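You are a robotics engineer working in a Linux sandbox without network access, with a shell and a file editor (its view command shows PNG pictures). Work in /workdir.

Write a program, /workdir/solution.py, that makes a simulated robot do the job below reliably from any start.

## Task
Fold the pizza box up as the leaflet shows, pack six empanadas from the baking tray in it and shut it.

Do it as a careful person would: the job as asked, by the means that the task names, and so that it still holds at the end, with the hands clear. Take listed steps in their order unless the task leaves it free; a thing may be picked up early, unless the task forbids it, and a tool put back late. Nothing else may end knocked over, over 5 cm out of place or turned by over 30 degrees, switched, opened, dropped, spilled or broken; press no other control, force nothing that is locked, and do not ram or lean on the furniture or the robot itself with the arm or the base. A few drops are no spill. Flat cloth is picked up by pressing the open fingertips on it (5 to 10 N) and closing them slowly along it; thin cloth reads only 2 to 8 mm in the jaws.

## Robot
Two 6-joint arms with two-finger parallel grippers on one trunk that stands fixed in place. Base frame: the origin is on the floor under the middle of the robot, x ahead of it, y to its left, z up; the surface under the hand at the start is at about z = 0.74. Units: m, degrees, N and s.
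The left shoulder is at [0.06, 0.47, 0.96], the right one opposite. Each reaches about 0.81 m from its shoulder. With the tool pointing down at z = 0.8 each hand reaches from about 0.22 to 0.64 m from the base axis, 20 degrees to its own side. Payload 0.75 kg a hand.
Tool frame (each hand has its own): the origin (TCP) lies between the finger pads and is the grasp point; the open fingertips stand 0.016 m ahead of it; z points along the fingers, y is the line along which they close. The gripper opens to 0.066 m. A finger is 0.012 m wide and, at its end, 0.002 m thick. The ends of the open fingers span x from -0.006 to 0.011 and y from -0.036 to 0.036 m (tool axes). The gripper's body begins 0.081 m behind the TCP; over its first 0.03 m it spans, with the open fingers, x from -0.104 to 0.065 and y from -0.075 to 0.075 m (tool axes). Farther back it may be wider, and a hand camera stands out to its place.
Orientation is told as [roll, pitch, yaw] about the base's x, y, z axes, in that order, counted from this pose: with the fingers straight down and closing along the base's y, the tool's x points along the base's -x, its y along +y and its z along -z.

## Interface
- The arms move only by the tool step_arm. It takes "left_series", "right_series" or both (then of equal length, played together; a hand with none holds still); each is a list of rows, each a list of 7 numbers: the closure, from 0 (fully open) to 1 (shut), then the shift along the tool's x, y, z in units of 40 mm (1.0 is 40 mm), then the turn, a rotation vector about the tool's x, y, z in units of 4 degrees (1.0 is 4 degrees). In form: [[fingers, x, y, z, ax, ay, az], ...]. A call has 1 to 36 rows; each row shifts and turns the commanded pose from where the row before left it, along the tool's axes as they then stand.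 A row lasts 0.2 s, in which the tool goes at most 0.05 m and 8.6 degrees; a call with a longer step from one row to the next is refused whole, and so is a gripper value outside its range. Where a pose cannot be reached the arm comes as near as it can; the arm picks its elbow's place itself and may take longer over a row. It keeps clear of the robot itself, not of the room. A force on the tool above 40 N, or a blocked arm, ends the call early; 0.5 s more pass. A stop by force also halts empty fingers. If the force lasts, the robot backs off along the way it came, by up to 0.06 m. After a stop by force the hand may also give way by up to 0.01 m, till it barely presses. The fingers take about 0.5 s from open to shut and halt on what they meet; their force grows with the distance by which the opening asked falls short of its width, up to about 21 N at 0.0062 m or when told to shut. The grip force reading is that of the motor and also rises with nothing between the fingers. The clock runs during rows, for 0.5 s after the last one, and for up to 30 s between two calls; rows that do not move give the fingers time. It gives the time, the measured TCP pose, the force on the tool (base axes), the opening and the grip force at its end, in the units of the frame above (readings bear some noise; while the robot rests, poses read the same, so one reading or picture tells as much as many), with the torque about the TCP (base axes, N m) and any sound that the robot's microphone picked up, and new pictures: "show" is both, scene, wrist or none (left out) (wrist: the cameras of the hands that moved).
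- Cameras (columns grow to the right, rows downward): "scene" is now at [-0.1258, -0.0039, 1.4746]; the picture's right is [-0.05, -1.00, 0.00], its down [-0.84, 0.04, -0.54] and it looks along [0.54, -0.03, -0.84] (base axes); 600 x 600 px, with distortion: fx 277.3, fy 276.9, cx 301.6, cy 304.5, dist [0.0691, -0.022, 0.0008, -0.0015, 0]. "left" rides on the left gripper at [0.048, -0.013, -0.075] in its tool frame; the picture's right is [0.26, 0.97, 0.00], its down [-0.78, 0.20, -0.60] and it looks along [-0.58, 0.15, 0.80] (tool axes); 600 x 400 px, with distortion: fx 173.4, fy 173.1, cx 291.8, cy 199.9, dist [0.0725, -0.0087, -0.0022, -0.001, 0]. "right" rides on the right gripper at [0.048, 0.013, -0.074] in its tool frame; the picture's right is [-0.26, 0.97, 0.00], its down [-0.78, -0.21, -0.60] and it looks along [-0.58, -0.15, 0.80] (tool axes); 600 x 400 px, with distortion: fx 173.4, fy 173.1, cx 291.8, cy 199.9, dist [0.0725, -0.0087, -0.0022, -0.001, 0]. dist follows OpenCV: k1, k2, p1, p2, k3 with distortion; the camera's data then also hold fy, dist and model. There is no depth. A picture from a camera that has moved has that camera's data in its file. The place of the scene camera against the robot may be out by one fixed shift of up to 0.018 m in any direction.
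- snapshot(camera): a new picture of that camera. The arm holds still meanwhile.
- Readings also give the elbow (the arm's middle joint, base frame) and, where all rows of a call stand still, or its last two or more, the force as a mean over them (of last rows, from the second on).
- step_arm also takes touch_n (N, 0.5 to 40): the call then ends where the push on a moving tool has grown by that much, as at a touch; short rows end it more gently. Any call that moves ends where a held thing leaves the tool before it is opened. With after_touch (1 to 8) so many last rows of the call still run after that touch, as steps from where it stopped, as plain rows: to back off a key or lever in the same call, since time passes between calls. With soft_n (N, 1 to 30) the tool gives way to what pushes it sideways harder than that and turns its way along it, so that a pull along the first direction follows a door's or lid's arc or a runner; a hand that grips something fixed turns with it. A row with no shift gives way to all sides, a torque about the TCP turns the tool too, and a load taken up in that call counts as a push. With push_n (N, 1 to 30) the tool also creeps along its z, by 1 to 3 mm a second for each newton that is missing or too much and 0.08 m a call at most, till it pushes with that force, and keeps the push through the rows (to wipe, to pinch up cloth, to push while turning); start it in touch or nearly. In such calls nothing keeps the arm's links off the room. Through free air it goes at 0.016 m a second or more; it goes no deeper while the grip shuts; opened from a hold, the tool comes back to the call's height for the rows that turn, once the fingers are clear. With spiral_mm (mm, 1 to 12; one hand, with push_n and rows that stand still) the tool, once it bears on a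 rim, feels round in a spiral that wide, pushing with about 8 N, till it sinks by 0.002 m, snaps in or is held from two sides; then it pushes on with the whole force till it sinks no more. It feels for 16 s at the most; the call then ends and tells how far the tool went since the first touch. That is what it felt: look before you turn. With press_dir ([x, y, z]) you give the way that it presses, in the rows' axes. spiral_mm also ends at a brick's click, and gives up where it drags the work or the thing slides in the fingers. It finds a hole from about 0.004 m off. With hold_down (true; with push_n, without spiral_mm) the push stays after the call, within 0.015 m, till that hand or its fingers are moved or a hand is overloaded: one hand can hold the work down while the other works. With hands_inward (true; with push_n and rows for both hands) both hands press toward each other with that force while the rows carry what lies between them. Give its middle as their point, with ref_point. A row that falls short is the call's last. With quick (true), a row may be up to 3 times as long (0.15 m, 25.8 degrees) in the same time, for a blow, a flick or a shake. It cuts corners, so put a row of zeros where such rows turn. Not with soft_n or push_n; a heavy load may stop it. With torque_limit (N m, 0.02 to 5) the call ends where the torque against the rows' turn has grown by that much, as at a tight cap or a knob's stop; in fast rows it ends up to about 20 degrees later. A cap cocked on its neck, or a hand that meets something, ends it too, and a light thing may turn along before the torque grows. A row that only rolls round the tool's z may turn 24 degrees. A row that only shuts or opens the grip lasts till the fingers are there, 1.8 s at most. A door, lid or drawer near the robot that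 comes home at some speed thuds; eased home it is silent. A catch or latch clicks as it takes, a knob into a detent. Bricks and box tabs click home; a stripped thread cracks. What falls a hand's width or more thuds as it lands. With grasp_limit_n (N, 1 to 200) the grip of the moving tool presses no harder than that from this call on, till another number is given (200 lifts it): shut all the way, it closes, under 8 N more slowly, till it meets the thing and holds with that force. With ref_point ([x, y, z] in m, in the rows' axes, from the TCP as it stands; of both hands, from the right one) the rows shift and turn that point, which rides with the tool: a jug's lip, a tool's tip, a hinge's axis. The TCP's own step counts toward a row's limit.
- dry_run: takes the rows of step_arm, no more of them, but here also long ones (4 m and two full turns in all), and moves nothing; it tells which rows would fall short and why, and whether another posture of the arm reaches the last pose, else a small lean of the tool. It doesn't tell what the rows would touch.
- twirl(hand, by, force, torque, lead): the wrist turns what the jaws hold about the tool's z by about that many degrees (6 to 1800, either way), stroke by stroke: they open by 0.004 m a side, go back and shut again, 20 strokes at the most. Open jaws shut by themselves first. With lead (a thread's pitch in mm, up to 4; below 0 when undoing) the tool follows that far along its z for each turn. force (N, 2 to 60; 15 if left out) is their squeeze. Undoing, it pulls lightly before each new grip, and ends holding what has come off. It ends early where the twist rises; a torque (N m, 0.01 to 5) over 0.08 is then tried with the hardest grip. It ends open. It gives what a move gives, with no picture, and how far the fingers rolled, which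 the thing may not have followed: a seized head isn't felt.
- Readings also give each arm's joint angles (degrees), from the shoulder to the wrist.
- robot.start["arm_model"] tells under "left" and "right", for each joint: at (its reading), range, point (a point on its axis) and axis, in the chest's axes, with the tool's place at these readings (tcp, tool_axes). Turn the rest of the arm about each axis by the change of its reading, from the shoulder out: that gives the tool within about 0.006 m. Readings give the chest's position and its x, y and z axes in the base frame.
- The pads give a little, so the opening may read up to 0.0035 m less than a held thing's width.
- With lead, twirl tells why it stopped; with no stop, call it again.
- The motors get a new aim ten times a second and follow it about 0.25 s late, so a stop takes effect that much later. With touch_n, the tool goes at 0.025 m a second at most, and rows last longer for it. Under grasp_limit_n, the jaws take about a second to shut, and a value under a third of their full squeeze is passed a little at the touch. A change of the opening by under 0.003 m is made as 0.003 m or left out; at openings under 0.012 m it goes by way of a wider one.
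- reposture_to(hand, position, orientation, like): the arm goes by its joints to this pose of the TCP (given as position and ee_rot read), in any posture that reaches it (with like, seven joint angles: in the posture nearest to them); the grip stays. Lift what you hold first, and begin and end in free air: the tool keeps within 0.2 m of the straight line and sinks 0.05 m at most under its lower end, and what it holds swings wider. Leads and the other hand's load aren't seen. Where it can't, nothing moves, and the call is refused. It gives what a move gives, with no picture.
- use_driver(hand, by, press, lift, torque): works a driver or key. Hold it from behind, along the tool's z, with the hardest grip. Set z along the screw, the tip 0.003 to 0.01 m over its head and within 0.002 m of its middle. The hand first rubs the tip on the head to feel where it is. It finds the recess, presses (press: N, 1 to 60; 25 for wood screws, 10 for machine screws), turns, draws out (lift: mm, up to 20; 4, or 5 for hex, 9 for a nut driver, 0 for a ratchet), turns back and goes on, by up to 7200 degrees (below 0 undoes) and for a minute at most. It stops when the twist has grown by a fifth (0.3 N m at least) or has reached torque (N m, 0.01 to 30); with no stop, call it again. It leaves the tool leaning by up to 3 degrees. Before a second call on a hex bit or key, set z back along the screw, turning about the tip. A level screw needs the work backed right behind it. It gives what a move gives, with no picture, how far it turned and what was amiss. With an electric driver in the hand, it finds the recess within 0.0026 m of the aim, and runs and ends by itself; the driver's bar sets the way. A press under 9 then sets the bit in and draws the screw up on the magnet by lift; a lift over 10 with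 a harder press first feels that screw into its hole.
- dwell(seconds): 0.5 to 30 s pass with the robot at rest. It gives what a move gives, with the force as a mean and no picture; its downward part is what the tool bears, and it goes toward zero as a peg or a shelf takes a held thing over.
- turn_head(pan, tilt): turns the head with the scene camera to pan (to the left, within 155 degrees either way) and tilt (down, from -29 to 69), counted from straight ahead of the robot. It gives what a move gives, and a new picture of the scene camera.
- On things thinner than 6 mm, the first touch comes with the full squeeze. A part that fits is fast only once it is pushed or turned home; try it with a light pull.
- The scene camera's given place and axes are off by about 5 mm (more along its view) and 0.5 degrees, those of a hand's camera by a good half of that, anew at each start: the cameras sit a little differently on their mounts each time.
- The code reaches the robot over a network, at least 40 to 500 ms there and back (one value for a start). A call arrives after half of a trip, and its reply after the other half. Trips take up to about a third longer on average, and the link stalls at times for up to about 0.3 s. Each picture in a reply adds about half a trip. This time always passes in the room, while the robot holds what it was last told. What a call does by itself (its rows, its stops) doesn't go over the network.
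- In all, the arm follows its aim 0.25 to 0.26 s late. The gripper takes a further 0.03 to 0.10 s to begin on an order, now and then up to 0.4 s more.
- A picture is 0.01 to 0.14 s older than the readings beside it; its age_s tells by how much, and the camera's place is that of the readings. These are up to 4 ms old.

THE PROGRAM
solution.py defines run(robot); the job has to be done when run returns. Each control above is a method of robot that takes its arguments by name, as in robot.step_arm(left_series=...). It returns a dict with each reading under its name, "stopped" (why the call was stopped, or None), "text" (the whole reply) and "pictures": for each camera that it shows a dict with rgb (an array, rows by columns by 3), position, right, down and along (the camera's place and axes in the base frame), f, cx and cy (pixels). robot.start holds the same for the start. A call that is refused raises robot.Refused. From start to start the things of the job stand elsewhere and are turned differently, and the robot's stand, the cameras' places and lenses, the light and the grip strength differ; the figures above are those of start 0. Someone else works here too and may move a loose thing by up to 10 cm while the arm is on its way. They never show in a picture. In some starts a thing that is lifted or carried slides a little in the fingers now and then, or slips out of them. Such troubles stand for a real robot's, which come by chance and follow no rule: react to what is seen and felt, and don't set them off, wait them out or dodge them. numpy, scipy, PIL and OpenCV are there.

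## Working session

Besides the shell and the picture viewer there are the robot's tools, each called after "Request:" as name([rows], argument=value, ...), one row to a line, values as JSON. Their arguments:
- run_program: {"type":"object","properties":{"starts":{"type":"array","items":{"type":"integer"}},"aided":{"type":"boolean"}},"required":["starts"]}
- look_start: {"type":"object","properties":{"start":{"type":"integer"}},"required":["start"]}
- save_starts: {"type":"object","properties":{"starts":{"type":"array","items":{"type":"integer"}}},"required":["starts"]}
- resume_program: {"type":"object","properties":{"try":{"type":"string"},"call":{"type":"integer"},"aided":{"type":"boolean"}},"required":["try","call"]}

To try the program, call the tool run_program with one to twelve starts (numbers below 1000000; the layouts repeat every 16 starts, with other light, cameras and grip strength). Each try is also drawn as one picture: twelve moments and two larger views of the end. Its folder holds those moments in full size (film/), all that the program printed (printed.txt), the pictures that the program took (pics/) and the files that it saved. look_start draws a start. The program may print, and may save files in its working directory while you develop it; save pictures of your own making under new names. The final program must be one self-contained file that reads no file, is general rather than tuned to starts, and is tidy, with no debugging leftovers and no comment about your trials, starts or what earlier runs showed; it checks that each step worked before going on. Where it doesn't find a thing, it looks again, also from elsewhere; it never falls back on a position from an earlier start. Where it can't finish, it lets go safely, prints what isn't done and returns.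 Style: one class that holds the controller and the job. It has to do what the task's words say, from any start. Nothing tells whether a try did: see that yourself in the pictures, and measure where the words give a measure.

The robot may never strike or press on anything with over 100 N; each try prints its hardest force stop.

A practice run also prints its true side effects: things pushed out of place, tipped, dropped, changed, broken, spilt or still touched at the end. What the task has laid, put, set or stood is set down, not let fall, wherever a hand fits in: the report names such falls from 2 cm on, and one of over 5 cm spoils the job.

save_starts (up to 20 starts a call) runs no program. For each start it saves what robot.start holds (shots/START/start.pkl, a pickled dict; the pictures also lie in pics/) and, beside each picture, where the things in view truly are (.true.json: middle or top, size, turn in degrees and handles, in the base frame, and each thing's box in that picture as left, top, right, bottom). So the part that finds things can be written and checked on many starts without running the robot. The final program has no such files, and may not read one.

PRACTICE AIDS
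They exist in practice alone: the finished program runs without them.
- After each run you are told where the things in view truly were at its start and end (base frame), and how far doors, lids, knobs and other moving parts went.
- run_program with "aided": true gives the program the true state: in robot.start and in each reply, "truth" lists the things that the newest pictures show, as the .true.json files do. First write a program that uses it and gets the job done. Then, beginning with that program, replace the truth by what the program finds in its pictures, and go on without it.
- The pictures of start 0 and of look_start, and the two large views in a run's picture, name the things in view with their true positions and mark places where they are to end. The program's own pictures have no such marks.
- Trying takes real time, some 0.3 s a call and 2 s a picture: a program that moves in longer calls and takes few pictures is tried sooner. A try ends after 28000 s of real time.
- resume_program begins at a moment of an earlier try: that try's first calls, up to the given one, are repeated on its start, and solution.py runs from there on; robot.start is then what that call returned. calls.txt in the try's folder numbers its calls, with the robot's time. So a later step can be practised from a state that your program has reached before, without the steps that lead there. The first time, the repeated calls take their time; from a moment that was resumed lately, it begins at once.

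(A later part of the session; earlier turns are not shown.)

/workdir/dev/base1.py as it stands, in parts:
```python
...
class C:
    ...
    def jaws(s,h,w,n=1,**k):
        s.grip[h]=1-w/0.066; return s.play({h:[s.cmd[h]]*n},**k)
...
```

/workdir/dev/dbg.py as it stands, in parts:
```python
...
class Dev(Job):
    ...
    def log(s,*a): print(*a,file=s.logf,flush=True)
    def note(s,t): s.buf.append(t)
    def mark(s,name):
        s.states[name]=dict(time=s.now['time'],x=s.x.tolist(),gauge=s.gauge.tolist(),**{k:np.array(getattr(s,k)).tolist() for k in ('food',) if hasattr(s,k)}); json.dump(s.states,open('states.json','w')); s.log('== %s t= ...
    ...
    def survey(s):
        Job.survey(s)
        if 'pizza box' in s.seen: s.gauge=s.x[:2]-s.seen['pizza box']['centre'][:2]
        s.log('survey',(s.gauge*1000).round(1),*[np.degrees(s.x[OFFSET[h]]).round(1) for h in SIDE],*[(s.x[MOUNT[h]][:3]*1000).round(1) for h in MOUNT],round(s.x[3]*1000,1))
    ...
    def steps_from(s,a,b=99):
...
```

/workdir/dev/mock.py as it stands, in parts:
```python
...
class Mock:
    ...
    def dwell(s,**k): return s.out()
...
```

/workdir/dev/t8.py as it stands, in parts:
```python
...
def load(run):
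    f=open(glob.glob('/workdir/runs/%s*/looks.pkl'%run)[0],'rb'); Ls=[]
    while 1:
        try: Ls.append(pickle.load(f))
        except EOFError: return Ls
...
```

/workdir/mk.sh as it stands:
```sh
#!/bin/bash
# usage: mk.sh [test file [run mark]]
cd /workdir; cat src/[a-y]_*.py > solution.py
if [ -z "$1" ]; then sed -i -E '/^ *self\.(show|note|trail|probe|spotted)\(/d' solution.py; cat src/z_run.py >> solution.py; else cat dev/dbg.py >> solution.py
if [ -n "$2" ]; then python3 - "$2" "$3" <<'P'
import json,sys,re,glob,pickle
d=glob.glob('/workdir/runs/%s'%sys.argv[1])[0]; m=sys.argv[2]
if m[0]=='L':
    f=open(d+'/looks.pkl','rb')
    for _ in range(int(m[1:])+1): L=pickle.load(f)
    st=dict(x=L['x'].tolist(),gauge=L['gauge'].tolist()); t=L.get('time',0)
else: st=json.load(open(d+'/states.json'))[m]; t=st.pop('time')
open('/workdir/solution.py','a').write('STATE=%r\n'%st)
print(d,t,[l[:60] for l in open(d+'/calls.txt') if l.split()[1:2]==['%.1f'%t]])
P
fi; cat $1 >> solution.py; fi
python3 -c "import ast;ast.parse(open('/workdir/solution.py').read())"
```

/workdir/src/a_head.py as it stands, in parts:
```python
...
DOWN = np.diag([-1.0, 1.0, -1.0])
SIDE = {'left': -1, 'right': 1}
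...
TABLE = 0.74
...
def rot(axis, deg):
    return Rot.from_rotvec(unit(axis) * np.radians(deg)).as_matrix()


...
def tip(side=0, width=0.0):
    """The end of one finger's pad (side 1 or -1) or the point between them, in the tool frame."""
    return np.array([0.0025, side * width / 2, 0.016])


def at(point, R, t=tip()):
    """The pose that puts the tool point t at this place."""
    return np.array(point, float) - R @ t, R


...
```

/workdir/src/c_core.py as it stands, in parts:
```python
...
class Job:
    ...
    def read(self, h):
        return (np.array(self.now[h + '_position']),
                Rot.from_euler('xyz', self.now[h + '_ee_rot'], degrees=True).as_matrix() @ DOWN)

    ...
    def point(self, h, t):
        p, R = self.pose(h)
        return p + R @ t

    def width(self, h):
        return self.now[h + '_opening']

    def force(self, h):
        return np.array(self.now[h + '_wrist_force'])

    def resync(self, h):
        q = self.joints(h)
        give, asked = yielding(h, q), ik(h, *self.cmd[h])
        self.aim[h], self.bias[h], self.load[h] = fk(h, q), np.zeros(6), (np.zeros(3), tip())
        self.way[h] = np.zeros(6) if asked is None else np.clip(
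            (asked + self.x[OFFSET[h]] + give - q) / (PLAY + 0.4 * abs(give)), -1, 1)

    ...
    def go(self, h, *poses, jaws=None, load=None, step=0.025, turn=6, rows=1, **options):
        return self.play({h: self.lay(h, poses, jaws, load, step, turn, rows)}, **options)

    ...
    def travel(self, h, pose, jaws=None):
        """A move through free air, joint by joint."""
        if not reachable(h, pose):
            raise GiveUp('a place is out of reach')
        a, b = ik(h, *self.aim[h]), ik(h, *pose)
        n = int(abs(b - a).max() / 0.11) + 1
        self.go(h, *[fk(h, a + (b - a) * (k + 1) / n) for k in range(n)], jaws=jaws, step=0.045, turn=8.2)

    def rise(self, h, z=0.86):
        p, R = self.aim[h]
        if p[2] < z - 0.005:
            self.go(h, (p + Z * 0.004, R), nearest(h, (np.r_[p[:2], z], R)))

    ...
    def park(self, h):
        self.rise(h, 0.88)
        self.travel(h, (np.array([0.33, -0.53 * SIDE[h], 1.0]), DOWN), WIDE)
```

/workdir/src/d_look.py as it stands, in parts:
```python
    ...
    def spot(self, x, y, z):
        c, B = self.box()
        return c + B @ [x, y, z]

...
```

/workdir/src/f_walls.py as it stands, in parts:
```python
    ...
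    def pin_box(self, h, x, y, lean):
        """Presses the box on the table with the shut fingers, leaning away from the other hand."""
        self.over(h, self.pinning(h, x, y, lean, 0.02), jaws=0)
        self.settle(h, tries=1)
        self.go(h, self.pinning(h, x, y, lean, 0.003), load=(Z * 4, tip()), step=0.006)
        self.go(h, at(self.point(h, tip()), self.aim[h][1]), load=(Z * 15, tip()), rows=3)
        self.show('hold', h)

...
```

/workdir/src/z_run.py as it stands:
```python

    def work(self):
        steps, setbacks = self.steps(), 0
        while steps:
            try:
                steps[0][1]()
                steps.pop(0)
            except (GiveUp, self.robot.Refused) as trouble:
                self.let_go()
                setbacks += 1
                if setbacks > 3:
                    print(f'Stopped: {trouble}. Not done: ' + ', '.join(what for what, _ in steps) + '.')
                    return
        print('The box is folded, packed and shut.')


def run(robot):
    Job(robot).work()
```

```bash
cd /workdir; for s in 51 52 54 55 59 61; do echo "#### $s"; awk '/^== 0/,/^== 1/' runs/080_start$s/log.txt | cut -c1-210 | sed -e 's/ e([^)]*)//' ; done
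```

```text
#### 51
== 0 t=92.3
L0 t98 r0.77 (387 -51 -0.5) 
    dragged r tip (27 -182 4) err (-0 -4 1) F (-5 -4 0) w60.1/60 g0
L1 t113 r0.74 (408 -166 -0.7) 
    >>['FORCE'] d12 2:-5/1/18,21 [3 3,2]
L2 t129 r0.78 (410 -164 -0.2) s-=5[1]
    d13 2:-0/17/28,32 5:-1/27/31,34 9:-3/14/33,37 13:-3/12/31,35 18:-3/12/33,38 24:-4/12/28,33 31:-4/9/29,34 38:-4/8/29,33 [51 1,0] >>['slip']
L3 t158 r0.71 (422 -164 -1.6) s-=19[23]
    >>['slip'] 76:-7/0/9,11 [32 9,-1]
L4 t181 r0.64 (433 -165 -2.9) s-=36[32]
    dragged r tip (-25 -69 3) err (-2 -2 -0) F (5 4 -3) w60.1/60 g0
L5 t194 r0.67 (413 -179 -2.0) 
    149:-4/2/22,25 [134 0,0]
L6 t224 r0.65 (414 -180 -2.1) s-=75[73] fe-=-10[-0] be-=-10[-0]
    160:0/9/18,18 [147 -1,0]
L7 t253 r0.72 (411 -181 -1.8) s-=86[84]
L8 t257 r0.77 (411 -180 -1.8) 
    d16 2:-1/12/18,24 5:-2/13/19,25 9:-2/12/21,27 13:-2/11/23,30 18:-3/15/20,28 24:-3/12/20,27 31:-3/9/19,25 38:-3/5/19,26 [50 -7,-2]
L9 t283 r0.77 (400 -182 -1.2) s+=21[21]
    80:-4/0/30,30 [31 1,-2]
L10 t306 r0.70 (400 -185 -0.8) s+=36[31]
    141:-2/8/29,29 [137 2,-0]
L11 t334 r0.63 (400 -185 -0.7) s+=78[76] fe+=-10[-0] be+=-10[-0]
    160:0/5/8,12 [147 -3,-4]
L12 t362 r0.66 (375 -196 2.0) s+=72[68]
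    dragged r tip (62 46 3) err (-1 2 0) F (-12 -8 29) w58.3/60 g0
L13 t375 r0.63 (399 -178 1.7) 
    160:-2/4/28,29 [160 2,1]
L14 t403 r0.70 (400 -177 1.5) s+=93[93] fe+=-10[-40] be+=-10[-40]
   
== 1 t=402.6
#### 52
== 0 t=95.3
L0 t101 r0.79 (432 -98 0.2) 
    dragged r tip (-23 -125 4) err (-3 2 -0) F (6 7 -1) w60.1/60 g0
L1 t116 r0.82 (407 -163 5.0) 
    hold l tip (3 149 4) err (0 -0 -0) F (-10 13 22) w0.0/0 g17
    dragged r tip (34 -223 4) err (3 1 0) F (11 2 3) w59.5/60 g0
    dragged l tip (14 132 4) err (-5 -4 0) F (3 -7 14) w0.0/0 g16
L2 t148 r0.79 (411 -171 1.7) 
    d11 2:-0/13/30,36 5:-0/22/28,33 9:-1/22/30,35 >>['FORCE'] 13:-0/0/-2,7 18:-10/0/22,25 [1 1,-0]
L3 t172 r0.73 (415 -171 0.7) s-=3[1]
    d11 2:-0/13/30,34 5:-0/22/33,38 9:-1/21/28,33 13:-1/21/33,38 18:-11/0/25,28 [6 2,-1]
L4 t195 r0.81 (419 -171 0.5) s-=4[6]
    d10 2:-0/14/31,36 5:-0/22/31,36 9:-1/22/28,33 13:-1/20/30,35 18:-3/12/32,37 24:-4/10/29,34 31:-4/8/30,36 38:-5/8/30,35 [54 -1,-1] >>['slip']
L5 t225 r0.70 (427 -170 0.2) s-=23[24]
    >>['slip'] 82:-6/0/11,13 [37 12,-3]
L6 t251 r0.58 (442 -171 -1.4) s-=39[37]
    150:-2/4/23,28 [136 -2,-2]
L7 t282 r0.59 (443 -173 -1.3) s-=77[75] fe-=-10[-1] be-=-10[-1]
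    >>['slip'] 160:-2/6/11,14 [139 18,1] >>['slip']
L8 t314 r0.70 (485 -173 -4.3) s-=80[81] fe-=-10[-4] be-=-10[-4]
    dragged r tip (-73 -71 4) err (-1 -2 0) F (3 1 3) w59.8/60 g0
L9 t330 r0.68 (417 -185 -4.2) fe-=-9[-4] be-=-9[-4]
    >>['slip'] 160:1/6/9,11 [144 9,-1]
L10 t361 r0.73 (439 -185 -6.2) s-=84[85]
L11 t367 r0.75 (439 -185 -6.4) 
    hold l tip (3 151 4) err (0 -0 -1) F (-13 13 22) w0.0/0 g16
    dragged r tip (30 -191 4) err (-0 -4 0) F (2 -3 9) w59.6/60 g1
    dragged l tip (-47 163 4) err (8 6 0) F (-4 13 21) w0.0/0 g17
L12 t402 r0.73 (427 -179 -5.8) 
    hold l tip (-2 150 4) err (0 -0 -0) F (4 -3 13) w0.0/0 g18
    dragged r tip (31 -185 4) err (-2 1 -0) F (9 2 2) w60.1/60 g0
    dragged l tip (-32 162 4) err (14 10 0) F (-1 14 20) w0.0/0 g18
L13 t435 r0.74 (395 -177 -1.9) 
    d15 2:-1/9/18,24 5:-1/13/21,27 9:-1/22/21,28 13:-10/0/23,28 [1 -5,-2]
L14 t456 r0.72 (387 -177 -1.4) s+=1[1]
    d16 2:-1/10/17,24 5:-1/13/18,25 9:-5/6/20,27 13:-5/6/20,28 18:-7/0/24,27 [5 -10,-3]
L15 t479 r0.77 (374 -179 -1.2) s+=4[5]
    d14 2:-1/11/17,24 5:-1/11/19,24 9:-4/9/20,26 13:-5/8/21,28 18:-5/7/20,28 24:-5/5/20,28 31:-5/2/18,25 38:-5/0/19,26 [52 -8,-4]
L16 t508 r0.74 (363 -182 -0.8) s+=21[23]
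    78:-6/2/29,29 [82 1,-2]
L17 t532 r0.59 (357 -185 -0.2) s+=42[41]
    146:-4/0/20,22 [131 -5,-4]
L18 t562 r0.61 (351 -190 0.6) s+=72[73] fe+=-10[-1] be+=-10[-1]
    >>['slip'] 160:-2/6/5,9 [159 -3,-1]
L19 t593 r0.67 (347 -191 0.7) s+=92[92] fe+=-10[-39] be+=-10[-39]
   
== 1 t=593.0
#### 54
== 0 t=89.6
L0 t95 r0.75 (431 -103 -0.4) 
    dragged r tip (-19 -127 4) err (-1 0 0) F (-7 -2 5) w59.8/60 g0
L1 t110 r0.77 (419 -168 -5.9) 
    hold l tip (3 152 3) err (1 -0 -0) F (-10 8 19) w0.0/0 g26
    dragged r tip (-39 -261 6) err (0 0 0) F (2 0 2) w59.7/60 g0 >>['FORCE']
    dragged l tip (-2 154 6) err (-0 0 -0) F (-9 7 4) w0.0/0 g25
L2 t139 r0.75 (420 -168 -5.3) 
    hold l tip (6 150 3) err (1 -0 -1) F (-9 10 21) w0.0/0 g25
    dragged r tip (-29 -256 4) err (-0 6 0) F (-9 9 27) w59.4/60 g0
    dragged l tip (-4 152 4) err (12 8 0) F (-3 13 15) w0.0/0 g25
L3 t171 r0.74 (416 -175 -1.3) 
    d15 2:-0/19/26,29 5:-8/0/26,28 [1 7,-0]
L4 t188 r0.80 (425 -176 -2.0) s-=-0[1]
    d13 2:-0/20/27,30 5:-5/7/32,36 9:-5/12/31,35 13:-5/12/29,33 18:-5/9/33,38 24:-5/8/30,34 31:-5/4/29,34 38:-6/0/31,36 [48 2,-1]
L5 t214 r0.66 (429 -175 -2.2) s-=16[20]
    >>['slip'] 73:-6/0/16,16 [66 5,-3]
L6 t238 r0.60 (438 -177 -3.3) s-=40[38]
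    148:-4/0/23,23 [136 -3,-0]
L7 t268 r0.64 (435 -178 -3.1) s-=75[75] fe-=-9[-1] be-=-10[-1]
    >>['slip'] >>['slip'] 160:-2/4/16,17 [137 21,-0] >>['slip']
L8 t300 r0.73 (474 -182 -6.3) s-=84[83]
L9 t305 r0.68 (477 -179 -6.3) 
    dragged r tip (-42 32 4) err (-0 -2 0) F (-7 -8 7) w59.8/60 g1
L10 t319 r0.74 (402 -166 -4.7) 
    d13 2:-3/9/18,22 5:-3/13/19,24 9:-4/12/20,26 13:-4/10/21,28 18:-10/0/20,25 [1 -9,-3]
L11 t339 r0.75 (388 -167 -3.9) s+=4[1]
    d13 2:-2/13/20,25 5:-2/12/20,27 9:-2/19/21,29 13:-3/18/22,30 18:-3/16/23,30 24:-4/10/20,27 31:-4/7/20,28 38:-4/2/20,25 [49 -6,-3]
L12 t365 r0.79 (379 -169 -3.9) s+=21[21]
    81:-3/0/32,33 [30 -0,-4]
L13 t388 r0.66 (378 -171 -3.1) s+=39[30]
    144:-4/14/15,15 [122 -13,-4] >>['slip']
L14 t416 r0.60 (344 -176 -1.2) s+=61[61] fe+=-10[0] be+=-10[0]
    >>['slip'] 160:-1/5/5,10 [137 -14,-5]
L15 t445 r0.62 (324 -180 0.5) s+=80[80] fe+=-10[-1] be+=-10[-1]
    dragged r tip (113 28 4) err (-0 -4 0) F (4 9 11) w59.8/60 g0
L16 t460 r0.63 (401 -188 -0.2) fe+=-10[-1] be+=-10[-1]
    >>['slip'] 160:-1/4/6,11 [144 -11,-6]
L17 t490 r0.66 (387 -191 1.2) s+=84[85]
   
== 1 t=489.7
#### 55
== 0 t=102.3
L0 t107 r0.77 (384 -149 -0.1) 
    dragged r tip (29 -76 4) err (1 2 0) F (-7 -1 11) w59.6/60 g0
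L1 t123 r0.74 (415 -174 -1.5) 
    d13 2:-0/19/30,34 5:-3/13/34,38 9:-3/13/31,36 13:-4/11/30,35 18:-4/9/30,36 24:-4/13/29,34 31:-4/10/30,35 38:-4/6/28,33 [49 0,-1] >>['slip']
L2 t155 r0.74 (420 -173 -2.2) s-=22[21]
    >>['FORCE'] 80:-4/2/19,23 [69 2,-1] >>['slip']
L3 t183 r0.66 (431 -174 -3.4) s-=37[34]
    145:-3/0/22,23 [133 0,-1]
L4 t217 r0.66 (430 -175 -3.3) s-=76[74] fe-=-10[-0] be-=-10[-0]
    160:0/9/18,18 [147 -2,-0]
L5 t248 r0.72 (427 -176 -2.7) s-=88[86]
L6 t254 r0.78 (426 -176 -2.7) 
    dragged r tip (13 28 4) err (2 -5 -0) F (3 -2 7) w59.4/60 g0
L7 t271 r0.75 (398 -167 -0.3) 
    d13 2:-3/10/17,25 5:-3/9/19,25 9:-3/15/22,28 13:-3/14/21,29 18:-9/0/22,27 [1 -8,-2]
L8 t296 r0.80 (386 -168 0.2) s+=3[1]
    d13 2:-3/11/16,23 5:-3/9/18,26 9:-3/15/19,27 13:-3/14/21,29 18:-4/10/23,28 24:-4/8/20,28 31:-4/5/19,27 38:-4/2/19,25 [47 -15,-4]
L9 t327 r0.78 (366 -171 1.3) s+=23[20]
    >>['slip'] 81:-7/0/18,19 [33 -12,-6]
L10 t355 r0.72 (352 -177 2.5) s+=37[32]
    145:-2/7/27,27 [136 -2,-2]
L11 t391 r0.64 (348 -180 2.7) s+=77[77] fe+=-10[-1] be+=-10[-1]
    160:-1/5/8,13 [145 -7,-5]
L12 t422 r0.68 (339 -184 3.2) s+=84[85]
   
== 1 t=422.0
#### 59
== 0 t=92.2
L0 t99 r0.75 (432 -96 0.6) 
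    dragged r tip (-23 -130 3) err (-3 2 0) F (6 7 -1) w60.0/60 g0
L1 t114 r0.72 (417 -153 0.9) 
    dragged r tip (-5 -83 3) err (-1 2 -0) F (7 7 0) w60.0/60 g0
L2 t126 r0.82 (413 -168 0.8) 
    d12 2:-0/19/30,33 5:-5/7/31,34 9:-5/7/34,37 13:-5/5/32,35 18:-5/4/29,32 24:-6/8/31,35 31:-6/5/31,34 38:-5/2/32,35 [47 2,-0]
L3 t155 r0.68 (417 -167 0.3) s-=16[20]
    >>['slip'] 72:-7/0/16,17 [35 5,-0]
L4 t178 r0.65 (427 -168 -0.6) s-=39[35]
    148:-5/8/20,22 [132 -1,0] >>['slip']
L5 t216 r0.63 (436 -169 -1.4) s-=80[78] fe-=-10[-1] be-=-10[-1]
    160:1/10/18,19 [148 -2,0]
L6 t246 r0.72 (435 -169 -0.9) s-=85[86]
L7 t251 r0.79 (434 -168 -1.1) 
    dragged r tip (5 18 3) err (2 -5 -0) F (-3 -8 13) w60.0/60 g1
L8 t265 r0.79 (400 -177 1.5) 
    d14 2:0/15/18,25 5:-7/11/19,26 [6 -5,-0]
L9 t282 r0.79 (391 -178 2.1) s+=1[0]
    d16 2:0/17/18,24 5:-8/0/21,24 [1 -8,-1]
L10 t301 r0.82 (381 -181 3.4) s+=1[1]
    d16 2:-0/16/19,26 5:-5/9/20,27 9:-5/12/22,28 13:-5/11/23,31 18:-5/9/22,29 24:-5/7/21,27 31:-5/3/21,28 38:-5/5/19,26 [49 -8,-1]
L11 t330 r0.79 (370 -184 3.6) s+=21[21]
    80:-4/0/33,33 [31 -1,-0]
L12 t354 r0.70 (368 -186 4.2) s+=36[31]
    144:-4/0/25,26 [130 -6,-2]
L13 t386 r0.63 (364 -189 4.0) s+=72[72] fe+=-10[0] be+=-10[0]
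    >>['slip'] 160:-1/5/5,10 [143 -9,-2]
L14 t416 r0.65 (350 -192 4.9) s+=83[84] fe+=-10[-3] be+=-10[-4]
   
== 1 t=415.9
#### 61
== 0 t=94.6
L0 t100 r0.78 (426 -99 0.2) 
    dragged r tip (-17 -124 4) err (-2 3 0) F (3 6 3) w60.0/60 g0
L1 t115 r0.75 (408 -168 4.0) 
    d11 2:0/16/30,33 5:0/26/32,36 9:-0/25/34,38 13:-2/19/31,36 18:-2/15/28,33 24:-3/13/30,35 31:-3/10/30,34 38:-10/0/27,29 [19 4,1]
L2 t144 r0.71 (416 -166 3.7) s-=17[19]
    >>['slip'] 72:-5/0/12,13 [52 9,-1]
L3 t170 r0.58 (428 -167 3.1) s-=36[33]
    >>['FORCE'] >>['slip'] 141:-3/3/-0,12 [116 14,-2]
L4 t202 r0.63 (452 -170 1.7) s-=64[62] fe-=-10[0] be-=-10[0]
    >>['slip'] 160:-1/6/9,11 [140 11,2]
L5 t234 r0.68 (468 -167 0.4) s-=80[81] fe-=-10[-3] be-=-10[-3]
    160:1/9/19,22 [147 -1,0]
L6 t263 r0.71 (467 -168 0.8) s-=85[86]
L7 t269 r0.76 (466 -166 0.6) 
    dragged r tip (-28 13 4) err (3 -6 -0) F (10 0 10) w60.4/60 g1
L8 t285 r0.75 (396 -179 2.1) 
    d14 2:-0/16/19,26 5:-1/16/20,26 9:-4/11/24,28 13:-4/10/25,30 18:-9/0/26,29 [2 -3,-1]
L9 t307 r0.77 (393 -179 2.2) s+=2[2]
    d13 2:-0/15/16,23 5:-5/6/20,25 9:-5/7/19,26 13:-5/6/22,28 18:-5/7/21,28 24:-5/6/20,27 31:-5/4/20,26 38:-5/1/17,24 [50 -12,-5]
L10 t335 r0.74 (378 -183 2.7) s+=19[22]
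    75:-6/0/34,35 [79 0,-1]
L11 t359 r0.65 (378 -184 3.7) s+=41[41]
    >>['slip'] 149:-0/17/11,12 [140 -2,-5]
L12 t391 r0.67 (374 -189 4.2) s+=81[81] fe+=-10[-1] be+=-10[-1]
    >>['slip'] 160:-0/6/8,14 [145 -9,-5]
L13 t422 r0.70 (362 -194 4.7) s+=85[85]
   
== 1 t=422.5
```

```bash
cd /workdir; cat > dev/t2x.py <<'E'
class T(Dev):
    def desync(s,h):
        def wob():
            p,R=s.cmd[h]; j=s.jaws[h]
            s.play({h:[((p+np.array([0.01,0.015,0.025]),R@rot([1,1,1],5)),j),((p,R),j),((p,R),j)]}); return s.read(h)
        a=wob(); p,R=s.cmd[h]
        s.now=s.robot.reposture_to(hand=h,position=p.tolist(),orientation=Rot.from_matrix(R@DOWN).as_euler('xyz',degrees=True).tolist(),like=s.now[h+'_joint angles'][:2]+[0]+s.now[h+'_joint angles'][3:])
        b=wob(); s.resync(h)
        s.log('   desync',h,((a[0]-b[0])*1000).round(1),np.degrees(Rot.from_matrix(a[1]@b[1].T).as_rotvec()).round(1),*s.buf); s.buf=[]
    def bear(s,h,P,R,t,force,aside=0,**o):
        P0=P.copy(); Job.bear(s,h,P,R,t,force,aside,**o); e=(s.point(h,tip(np.sign(t[1]),s.width(h)))-P0)*1000
        r=s.robot.snapshot(camera=h); b=[x for x in r['truth'] if x['name']=='pizza box']
        s.note('\n      a%.0f f%.0f e(%.1f %.1f %.1f) z%.1f F(%.0f %.0f %.0f) w%.0f/%.0f g%.0f box%s'%(np.degrees(np.arccos(-R[2,2])),force,*e,(P[2]-TABLE-s.x[3])*1000,*s.force(h),s.width(h)*1000,s.jaws[h]*1000,s.now[h+'_grip_force'],((np.array(b[0]['centre'][:2])+s.gauge-s.x[:2])*1000).round() if b else ''))
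    def play(s,plans,**k):
        ok=Dev.play(s,plans,**k)
        if not ok:
            h=list(plans)[0]; a=s.read(h); F=s.force(h); s.now=s.robot.dwell(seconds=0.5); b=s.read(h)
            s.note('stop F%s then d%s F%s'%(F,((b[0]-a[0])*1000).round(1),s.force(h)))
        return ok
    def away(s,h,side,lean):
        Job.away(s,h,side,lean); s.desync(h)
def run(robot):
    s=T(robot,None); s.survey(); s.mark('0')
    for h,y in (('left',0.12),('right',-0.2)):
        s.travel(h,at(s.spot(0,y,0.06),DOWN),0); s.desync(h); s.pin_box(h,0,y,10)
    s.go('right',(s.aim['right'][0]-Z*0.04,s.aim['right'][1]),load=s.load['right'],step=0.004)
    s.log(s.now['text'])
    for h in SIDE: s.rise(h); s.desync(h); s.park(h)
    s.steps_from(1,1)
E
./mk.sh dev/t2x.py
```

```text
(no output)
```

Request:
run_program(starts=[52,54], aided=true)

```text
start 52: the program ran to its end; ended at 202 s after 135 calls; force stops 2, the hardest at 43 N; side effects: none; picture: runs/082_start52/film.png
truly, at the start (base frame, m): pizza box middle [0.43, -0.1, 0.741], turned -180.0 degrees; empanada middle [0.49, 0.261, 0.757], turned -78.0 degrees; pizza box inside top [0.43, -0.102, 0.743], turned -180.0 degrees; empanada middle [0.391, 0.318, 0.757], turned -68.0 degrees; empanada middle [0.434, 0.424, 0.757], turned -65.0 degrees; empanada middle [0.418, 0.236, 0.757], turned 106.0 degrees; empanada middle [0.462, 0.342, 0.757], turned 113.0 degrees; empanada middle [0.363, 0.399, 0.757], turned -76.0 degrees; pizza box right front ear middle [0.299, 0.037, 0.741], turned to -0.0 degrees (shut 90.0, open 0.0); pizza box right side middle [0.299, -0.1, 0.741], turned to 0.0 degrees (shut 90.0, open 0.0); pizza box front wall middle [0.43, 0.036, 0.741], turned to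 -0.0 degrees (shut 90.0, open 0.0); pizza box wall top middle [0.43, 0.064, 0.741], turned to 0.0 degrees (shut 90.0, open 0.0); pizza box inner wall middle [0.43, 0.091, 0.741], turned to 0.0 degrees (shut 90.0, open 0.0); baking tray middle [0.426, 0.33, 0.746], turned -161.0 degrees; pizza box right back ear middle [0.299, -0.236, 0.741], turned to 0.0 degrees (shut 90.0, open 0.0); pizza box left front ear middle [0.561, 0.037, 0.741], turned to -0.0 degrees (shut 90.0, open 0.0)
truly, at the end (base frame, m): pizza box middle [0.403, -0.181, 0.741], turned -178.0 degrees; empanada middle [0.49, 0.261, 0.757], turned -78.0 degrees; pizza box inside top [0.403, -0.183, 0.743], turned -178.0 degrees; empanada middle [0.391, 0.318, 0.757], turned -68.0 degrees; empanada middle [0.434, 0.424, 0.757], turned -65.0 degrees; empanada middle [0.418, 0.236, 0.757], turned 106.0 degrees; empanada middle [0.462, 0.342, 0.757], turned 113.0 degrees; empanada middle [0.363, 0.399, 0.757], turned -76.0 degrees; pizza box right side middle [0.273, -0.187, 0.747], turned to 11.9 degrees (shut 90.0, open 0.0); pizza box right front ear middle [0.267, -0.05, 0.747], turned to 0.1 degrees (shut 90.0, open 0.0); pizza box right back ear middle [0.279, -0.323, 0.747], turned to 0.2 degrees (shut 90.0, open 0.0); pizza box front wall middle [0.397, -0.045, 0.742], turned to 0.1 degrees (shut 90.0, open 0.0); pizza box back wall middle [0.409, -0.317, 0.741], turned to 0.0 degrees (shut 90.0, open 0.0); pizza box wall top middle [0.396, -0.017, 0.742], turned to 0.0 degrees (shut 90.0, open 0.0); pizza box inner wall middle [0.395, 0.01, 0.742], turned to -0.0 degrees (shut 90.0, open 0.0); pizza box left side middle [0.534, -0.176, 0.742], turned to 0.1 degrees (shut 90.0, open 0.0)
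truly, parts that move: pizza box right front ear turns from 90 (shut) to 0 (open) degrees: -0 at the start, -0 to 0.1 on the way, 0.1 at the end; pizza box right side turns from 90 (shut) to 0 (open) degrees: 0 at the start, 0 to 31.9 on the way, 11.9 at the end; pizza box front wall turns from 90 (shut) to 0 (open) degrees: -0 at the start, -0 to 0.2 on the way, 0.1 at the end; pizza box wall top turns from 90 (shut) to 0 (open) degrees: 0 at the start, 0 to 0 on the way, 0 at the end; pizza box inner wall turns from 90 (shut) to 0 (open) degrees: 0 at the start, 0 to 0 on the way, -0 at the end; pizza box right back ear turns from 90 (shut) to 0 (open) degrees: 0 at the start, 0 to 0.2 on the way, 0.2 at the end; pizza box left front ear turns from 90 (shut) to 0 (open) degrees: -0 at the start, -0 to -0 on the way, 0 at the end; pizza box lid flap turns from 90 (shut) to 0 (open) degrees: 0 at the start, 0 to 0 on the way, 0 at the end

start 54: the program ran to its end; ended at 212 s after 168 calls; force stops 2, the hardest at 44 N; side effects: pizza box is still touched; picture: runs/082_start54/film.png
truly, at the start (base frame, m): pizza box middle [0.43, -0.1, 0.741], turned -180.0 degrees; empanada middle [0.372, 0.327, 0.757], turned -13.0 degrees; pizza box inside top [0.43, -0.102, 0.743], turned -180.0 degrees; empanada middle [0.453, 0.299, 0.757], turned 165.0 degrees; empanada middle [0.51, 0.199, 0.757], turned 158.0 degrees; empanada middle [0.535, 0.271, 0.757], turned -26.0 degrees; empanada middle [0.347, 0.255, 0.757], turned -24.0 degrees; empanada middle [0.429, 0.227, 0.757], turned -16.0 degrees; pizza box right side middle [0.299, -0.1, 0.741], turned to 0.0 degrees (shut 90.0, open 0.0); pizza box right front ear middle [0.299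, 0.037, 0.741], turned to -0.0 degrees (shut 90.0, open 0.0); pizza box front wall middle [0.43, 0.036, 0.741], turned to -0.0 degrees (shut 90.0, open 0.0); pizza box wall top middle [0.43, 0.064, 0.741], turned to 0.0 degrees (shut 90.0, open 0.0); baking tray middle [0.441, 0.263, 0.746], turned -109.0 degrees; pizza box right back ear middle [0.299, -0.236, 0.741], turned to 0.0 degrees (shut 90.0, open 0.0); pizza box inner wall middle [0.43, 0.091, 0.741], turned to 0.0 degrees (shut 90.0, open 0.0); pizza box back wall middle [0.43, -0.237, 0.741], turned to -0.0 degrees (shut 90.0, open 0.0)
truly, at the end (base frame, m): pizza box middle [0.423, -0.171, 0.741], turned -177.0 degrees; empanada middle [0.372, 0.327, 0.757], turned -13.0 degrees; pizza box inside top [0.423, -0.173, 0.743], turned -177.0 degrees; empanada middle [0.453, 0.299, 0.757], turned 165.0 degrees; empanada middle [0.51, 0.199, 0.757], turned 158.0 degrees; empanada middle [0.535, 0.271, 0.757], turned -26.0 degrees; empanada middle [0.347, 0.255, 0.757], turned -24.0 degrees; empanada middle [0.429, 0.227, 0.757], turned -16.0 degrees; pizza box right side middle [0.292, -0.178, 0.743], turned to 3.3 degrees (shut 90.0, open 0.0); pizza box right front ear middle [0.286, -0.04, 0.743], turned to 1.1 degrees (shut 90.0, open 0.0); pizza box right back ear middle [0.299, -0.313, 0.743], turned to 0.6 degrees (shut 90.0, open 0.0); pizza box front wall middle [0.417, -0.035, 0.742], turned to 0.2 degrees (shut 90.0, open 0.0); pizza box back wall middle [0.43, -0.308, 0.741], turned to 0.0 degrees (shut 90.0, open 0.0); pizza box wall top middle [0.416, -0.007, 0.742], turned to 0.0 degrees (shut 90.0, open 0.0); pizza box inner wall middle [0.415, 0.02, 0.742], turned to -0.0 degrees (shut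 90.0, open 0.0); pizza box left side middle [0.554, -0.165, 0.742], turned to 0.1 degrees (shut 90.0, open 0.0)
truly, parts that move: pizza box right side turns from 90 (shut) to 0 (open) degrees: 0 at the start, 0 to 16.9 on the way, 3.3 at the end; pizza box right front ear turns from 90 (shut) to 0 (open) degrees: -0 at the start, -0 to 1.3 on the way, 1.1 at the end; pizza box front wall turns from 90 (shut) to 0 (open) degrees: -0 at the start, -0 to 0.2 on the way, 0.2 at the end; pizza box wall top turns from 90 (shut) to 0 (open) degrees: 0 at the start, 0 to 0 on the way, 0 at the end; pizza box right back ear turns from 90 (shut) to 0 (open) degrees: 0 at the start, 0 to 0.6 on the way, 0.6 at the end; pizza box inner wall turns from 90 (shut) to 0 (open) degrees: 0 at the start, 0 to 0 on the way, -0 at the end; pizza box back wall turns from 90 (shut) to 0 (open) degrees: -0 at the start, -0.1 to 0.3 on the way, 0 at the end; pizza box left side turns from 90 (shut) to 0 (open) degrees: 0 at the start, 0 to 0.1 on the way, 0.1 at the end
```

```bash
cd /workdir; for s in 52 54; do cut -c1-260 runs/082_start$s/log.txt; done
```

```text
survey [2.2 1.4] [-0.2  0.2 -0.3  1.3  0.5  3.5] [ 0.8 -0.   0.  -1.4 -1.2  0.1] [-0.4  1.1 -3.6] [ 3.9 -1.5 -2.2] [ -9.2  -5.1 -27.2] -0.6
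== 0 t=95.0
   desync left [ 7.  -1.7  6.2] [-0.2 -0.9 -0.1]
    hold l tip (-2 122 3) err (0 -0 -0) F (8 -10 12) w0.0/0 g18
   desync right [3.7 6.  8.1] [ 1.3 -0.8 -0.2]
    hold r tip (-1 -199 3) err (0 -0 -0) F (-0 -1 19) w0.0/0 g17
time: 122.2
left_position: [0.4321, 0.0251, 0.7601]
left_ee_rot: [-11.8, 1.4, 5.1]
left_wrist_force: [2.7, -2.7, 0.4]
left_mean force: [2.65, -3.13, 0.74]
left_torque: [0.19, 0.09, 0.03]
left_opening: 0.0
left_grip_force: 18.5
left_joint angles: [47.2, 54.7, 0.0, 60.8, 10.1, 56.3, 47.4]
left_elbow: [0.25, 0.2651, 1.0851]
right_position: [0.4332, -0.3013, 0.7605]
right_ee_rot: [11.3, 1.5, -1.4]
right_wrist_force: [-3.0, 0.7, 0.1]
right_mean force: [-2.41, -0.23, 0.89]
right_torque: [0.05, -0.14, -0.07]
right_opening: 0.0
right_grip_force: 0.1
right_joint angles: [18.9, 31.2, 0.0, 108.8, 18.0, 39.0, 6.4]
right_elbow: [0.255, -0.4028, 1.1861]
chest position: [0.0002, -0.0001, 0.96]
chest axes: [[1.0, 0.0, 0.0], [0.0, 1.0, 0.0], [0.0, 0.0, 1.0]]
head pan, tilt: [-0.1, 55.1]
stops so far: 1, the hardest at 43 N
   desync left [ 4.3 -5.8 23.4] [-2.6 -2.1  0.4] >>['FORCE'] stop F[-0.7  0.   0.1] then d[-0.4 -0.2  0. ] F[-3.   0.7  0.1]
   desync right [3.  0.  5.7] [ 0.3 -0.9  0.2]
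L0 t147 r0.77 (432 -97 0.4) e(-0 1 0) 
    dragged r tip (-22 -131 4) err (-2 2 0) F (4 8 9) w59.6/60 g0
L1 t162 r0.77 (405 -178 3.2) e(0 1 0) 
   desync right [-2.4 -0.9 -1.6] [-0.2  0.1  0.2] 
      a2 f22 e(0.1 -0.2 -0.0) z4.2 F(4 6 22) w66/66 g0 box[-0. -1.] 
      a2 f22 e(-0.5 -0.1 -0.2) z4.0 F(-9 -6 26) w64/60 g11 box[-0. -1.] d15 
      a0 f22 e(-1.4 -0.1 -0.0) z4.0 F(-13 -6 26) w64/58 g12 box[-0. -1.] 2:-0/12/26,30 
      a3 f24 e(-2.3 -0.1 -0.0) z3.9 F(-14 -8 32) w64/57 g23 box[-0. -1.] 5:-0/23/32,36 
      a7 f24 e(-3.2 -0.1 0.2) z4.2 F(-13 -6 29) w64/56 g21 box[-0. -1.] 9:-1/21/29,32 
      a11 f26 e(-4.0 -0.0 -0.1) z4.0 F(-13 -6 31) w63/56 g21 box[-0. -1.] 13:-1/21/31,34 
      a16 f27 e(-5.0 -0.1 0.4) z4.3 F(-15 -6 33) w62/55 g19 box[-0. -1.] 18:-1/19/33,37 
      a22 f26 e(-8.2 -0.6 0.3) z4.0 F(-13 -5 28) w59/55 g11 box[-0. -1.] 24:-3/11/28,31 
      a29 f28 e(-9.3 -0.5 0.7) z2.0 F(-11 -3 28) w51/55 g0 box[-0. -1.] 31:-11/0/28,30 [11 -0,-1]
L2 t194 r0.75 (405 -178 3.3) e(-1 1 0) s-=11[11]
ERROR else min(top, 149))
  File "solution.py", line 755, in bend
    self.bear(h, P, lean(a), tip(side, w), force, n * aside, jaws=[w - squeeze], turn=2.5, rows=3)
    ~~~~~~~~~^^^^^^^^^^^^^^^^^^^^^^^^^^^^^^^^^^^^^^^^^^^^^^^^^^^^^^^^^^^^^^^^^^^^^^^^^^^^^^^^^^^^^
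  File "solution.py", line 1405, in bear
    P0=P.copy(); Job.bear(s,h,P,R,t,force,aside,**o); e=(s.point(h,tip(np.sign(t[1]),s.width(h)))-P0)*1000
                 ~~~~~~~~^^^^^^^^^^^^^^^^^^^^^^^^^^^
  File "solution.py", line 682, in bear
    self.press(h, at(P, R, t), load=(Z * force + aside, t), **options)
    ~~~~~~~~~~^^^^^^^^^^^^^^^^^^^^^^^^^^^^^^^^^^^^^^^^^^^^^^^^^^^^^^^^
  File "solution.py", line 688, in press
    if self.go(h, pose, **options) or 'left the tool' not in self.now['stopped']:
                                      ^^^^^^^^^^^^^^^^^^^^^^^^^^^^^^^^^^^^^^^^^^
TypeError: argument of type 'NoneType' is not iterable

    
      a1 f24 e(-0.4 -0.1 0.1) z4.2 F(5 8 15) w66/66 g0 box[ 1. -1.] >>['FORCE'] stop F[0.  0.5 1.6] then d[-0.3 -0.6  0. ] F[-3.6 -3.   1.3]
survey [ 0.5 -1.5] [-1.4  0.2 -0.1  3.1 -1.6 -1.4] [ 0.1 -0.  -0.1 -0.9  0.7 -2.9] [-2.4 -2.   2.2] [ 2.6  3.6 -2.7] [ -4.7   6.3 -15.2] -0.1
== 0 t=88.5
   desync left [ 2.6 -3.2  8.5] [-0.1 -0.3 -0.3]
    hold l tip (-2 122 3) err (0 -0 -0) F (10 -10 10) w0.0/0 g26
   desync right [ 5.2  5.6 11.5] [ 1.1 -1.   0. ]
    hold r tip (2 -199 4) err (0 -0 -0) F (-8 -4 19) w0.0/0 g25
time: 114.1
left_position: [0.4322, 0.0294, 0.7616]
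left_ee_rot: [-11.7, 2.6, 1.1]
left_wrist_force: [3.0, -2.4, 0.9]
left_mean force: [2.77, -3.35, 0.67]
left_torque: [0.11, 0.07, 0.09]
left_opening: 0.0
left_grip_force: 26.3
left_joint angles: [46.4, 55.0, 0.0, 59.9, 11.5, 58.8, 42.3]
left_elbow: [0.2531, 0.2671, 1.0832]
right_position: [0.4366, -0.2999, 0.7605]
right_ee_rot: [11.5, 0.4, -4.1]
right_wrist_force: [-0.5, 0.6, 1.9]
right_mean force: [-0.57, 0.43, 1.28]
right_torque: [0.06, -0.07, -0.13]
right_opening: 0.0
right_grip_force: 0.1
right_joint angles: [19.1, 30.9, 0.0, 109.4, 18.1, 36.9, 9.0]
right_elbow: [0.2538, -0.4028, 1.1869]
chest position: [0.0001, 0.0001, 0.9599]
chest axes: [[1.0, 0.0, 0.0], [0.0, 1.0, 0.0], [0.0, 0.0, 1.0]]
head pan, tilt: [-0.1, 55.1]
stops so far: 1, the hardest at 44 N
   desync left [ 2.1 -1.2 18.9] [-1.9 -1.7  0.3] >>['FORCE'] stop F[-1.5  0.5  2. ] then d[-0.1 -0.1  0. ] F[-0.5  0.6  1.9]
   desync right [ 0.2 -2.4  2.7] [-0.3 -0.8  0.1]
L0 t137 r0.74 (431 -102 -0.2) e(0 -1 -0) 
    dragged r tip (-22 -126 4) err (-3 4 1) F (-6 3 14) w59.7/60 g0
L1 t152 r0.77 (407 -175 3.9) e(1 -1 -0) 
   desync right [1.6 0.4 1.8] [-0.   0.2  0. ] 
      a2 f22 e(-0.1 -0.0 -0.2) z3.1 F(-1 -2 29) w66/66 g0 box[2. 2.] 
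      a2 f22 e(-1.1 -0.2 0.1) z3.3 F(-7 -4 30) w62/60 g6 box[1. 2.] 
      a2 f22 e(-1.0 -0.2 -0.0) z3.2 F(-12 -7 29) w61/56 g19 box[1. 2.] d12 
      a0 f22 e(-2.2 -0.3 -0.0) z3.2 F(-13 -7 30) w61/55 g20 box[1. 2.] 2:-0/20/30,34 
      a3 f24 e(-4.5 -0.1 -0.0) z3.0 F(-13 -7 31) w57/54 g10 box[4. 2.] 5:-4/10/31,34 
      a7 f25 e(-5.4 -0.1 0.0) z2.8 F(-15 -8 36) w57/53 g13 box[4. 2.] 9:-4/13/36,40 
      a11 f23 e(-6.3 -0.3 0.5) z2.3 F(-10 -5 28) w51/53 g0 box[4. 2.] 13:-10/0/28,30 [0 4,2]
L2 t176 r0.75 (415 -175 3.2) e(0 -0 -1) s-=1[0]
   desync right [ 2.7  0.4 -0.1] [-0.2  0.3 -0.3] 
      a2 f22 e(-0.2 -0.1 -0.3) z3.1 F(-4 -7 27) w66/66 g0 box[-0.  0.] 
      a2 f22 e(-0.5 0.0 -0.0) z3.1 F(-9 -7 27) w64/60 g13 box[-0.  0.] d15 
      a0 f22 e(-1.4 0.1 0.1) z3.2 F(-14 -9 29) w64/58 g19 box[-0.  0.] 2:-0/19/29,34 
      a3 f24 e(-3.0 0.3 -0.2) z2.9 F(-12 -8 32) w60/57 g10 box[3. 0.] 5:-4/10/32,35 
      a7 f25 e(-3.9 0.3 0.4) z3.0 F(-14 -9 31) w60/56 g15 box[3. 0.] 9:-4/15/31,36 
      a11 f25 e(-5.0 0.2 0.0) z2.7 F(-15 -8 32) w60/56 g14 box[2. 0.] 13:-4/14/32,36 
      a16 f24 e(-6.7 0.4 0.5) z1.7 F(-12 -5 28) w53/55 g0 box[2. 0.] 18:-10/0/28,30 [1 2,0]
L3 t200 r0.75 (419 -174 2.9) e(-1 -1 -0) s-=3[1]
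ERROR long)
  File "solution.py", line 732, in lift
    self.bear(h, P, lean(level + a), tip(side, w), force, n * 7, jaws=w - squeeze / 1000, turn=2, rows=2)
    ~~~~~~~~~^^^^^^^^^^^^^^^^^^^^^^^^^^^^^^^^^^^^^^^^^^^^^^^^^^^^^^^^^^^^^^^^^^^^^^^^^^^^^^^^^^^^^^^^^^^^
  File "solution.py", line 1405, in bear
    P0=P.copy(); Job.bear(s,h,P,R,t,force,aside,**o); e=(s.point(h,tip(np.sign(t[1]),s.width(h)))-P0)*1000
                 ~~~~~~~~^^^^^^^^^^^^^^^^^^^^^^^^^^^
  File "solution.py", line 682, in bear
    self.press(h, at(P, R, t), load=(Z * force + aside, t), **options)
    ~~~~~~~~~~^^^^^^^^^^^^^^^^^^^^^^^^^^^^^^^^^^^^^^^^^^^^^^^^^^^^^^^^
  File "solution.py", line 688, in press
    if self.go(h, pose, **options) or 'left the tool' not in self.now['stopped']:
                                      ^^^^^^^^^^^^^^^^^^^^^^^^^^^^^^^^^^^^^^^^^^
TypeError: argument of type 'NoneType' is not iterable

    
      a2 f22 e(-0.2 -0.0 -0.3) z3.0 F(-6 -9 31) w66/66 g0 box[3. 1.] 
      a2 f22 e(-1.3 0.4 0.1) z3.1 F(-8 -8 33) w61/60 g6 box[2. 1.] 
      a2 f22 e(-1.3 0.5 -0.0) z3.1 F(-14 -10 34) w61/55 g20 box[2. 1.] d12 >>['FORCE'] stop F[2.  1.9 0.2] then d[-0.6 -0.8  0. ] F[ 0.1 -1.3  0.8]
```

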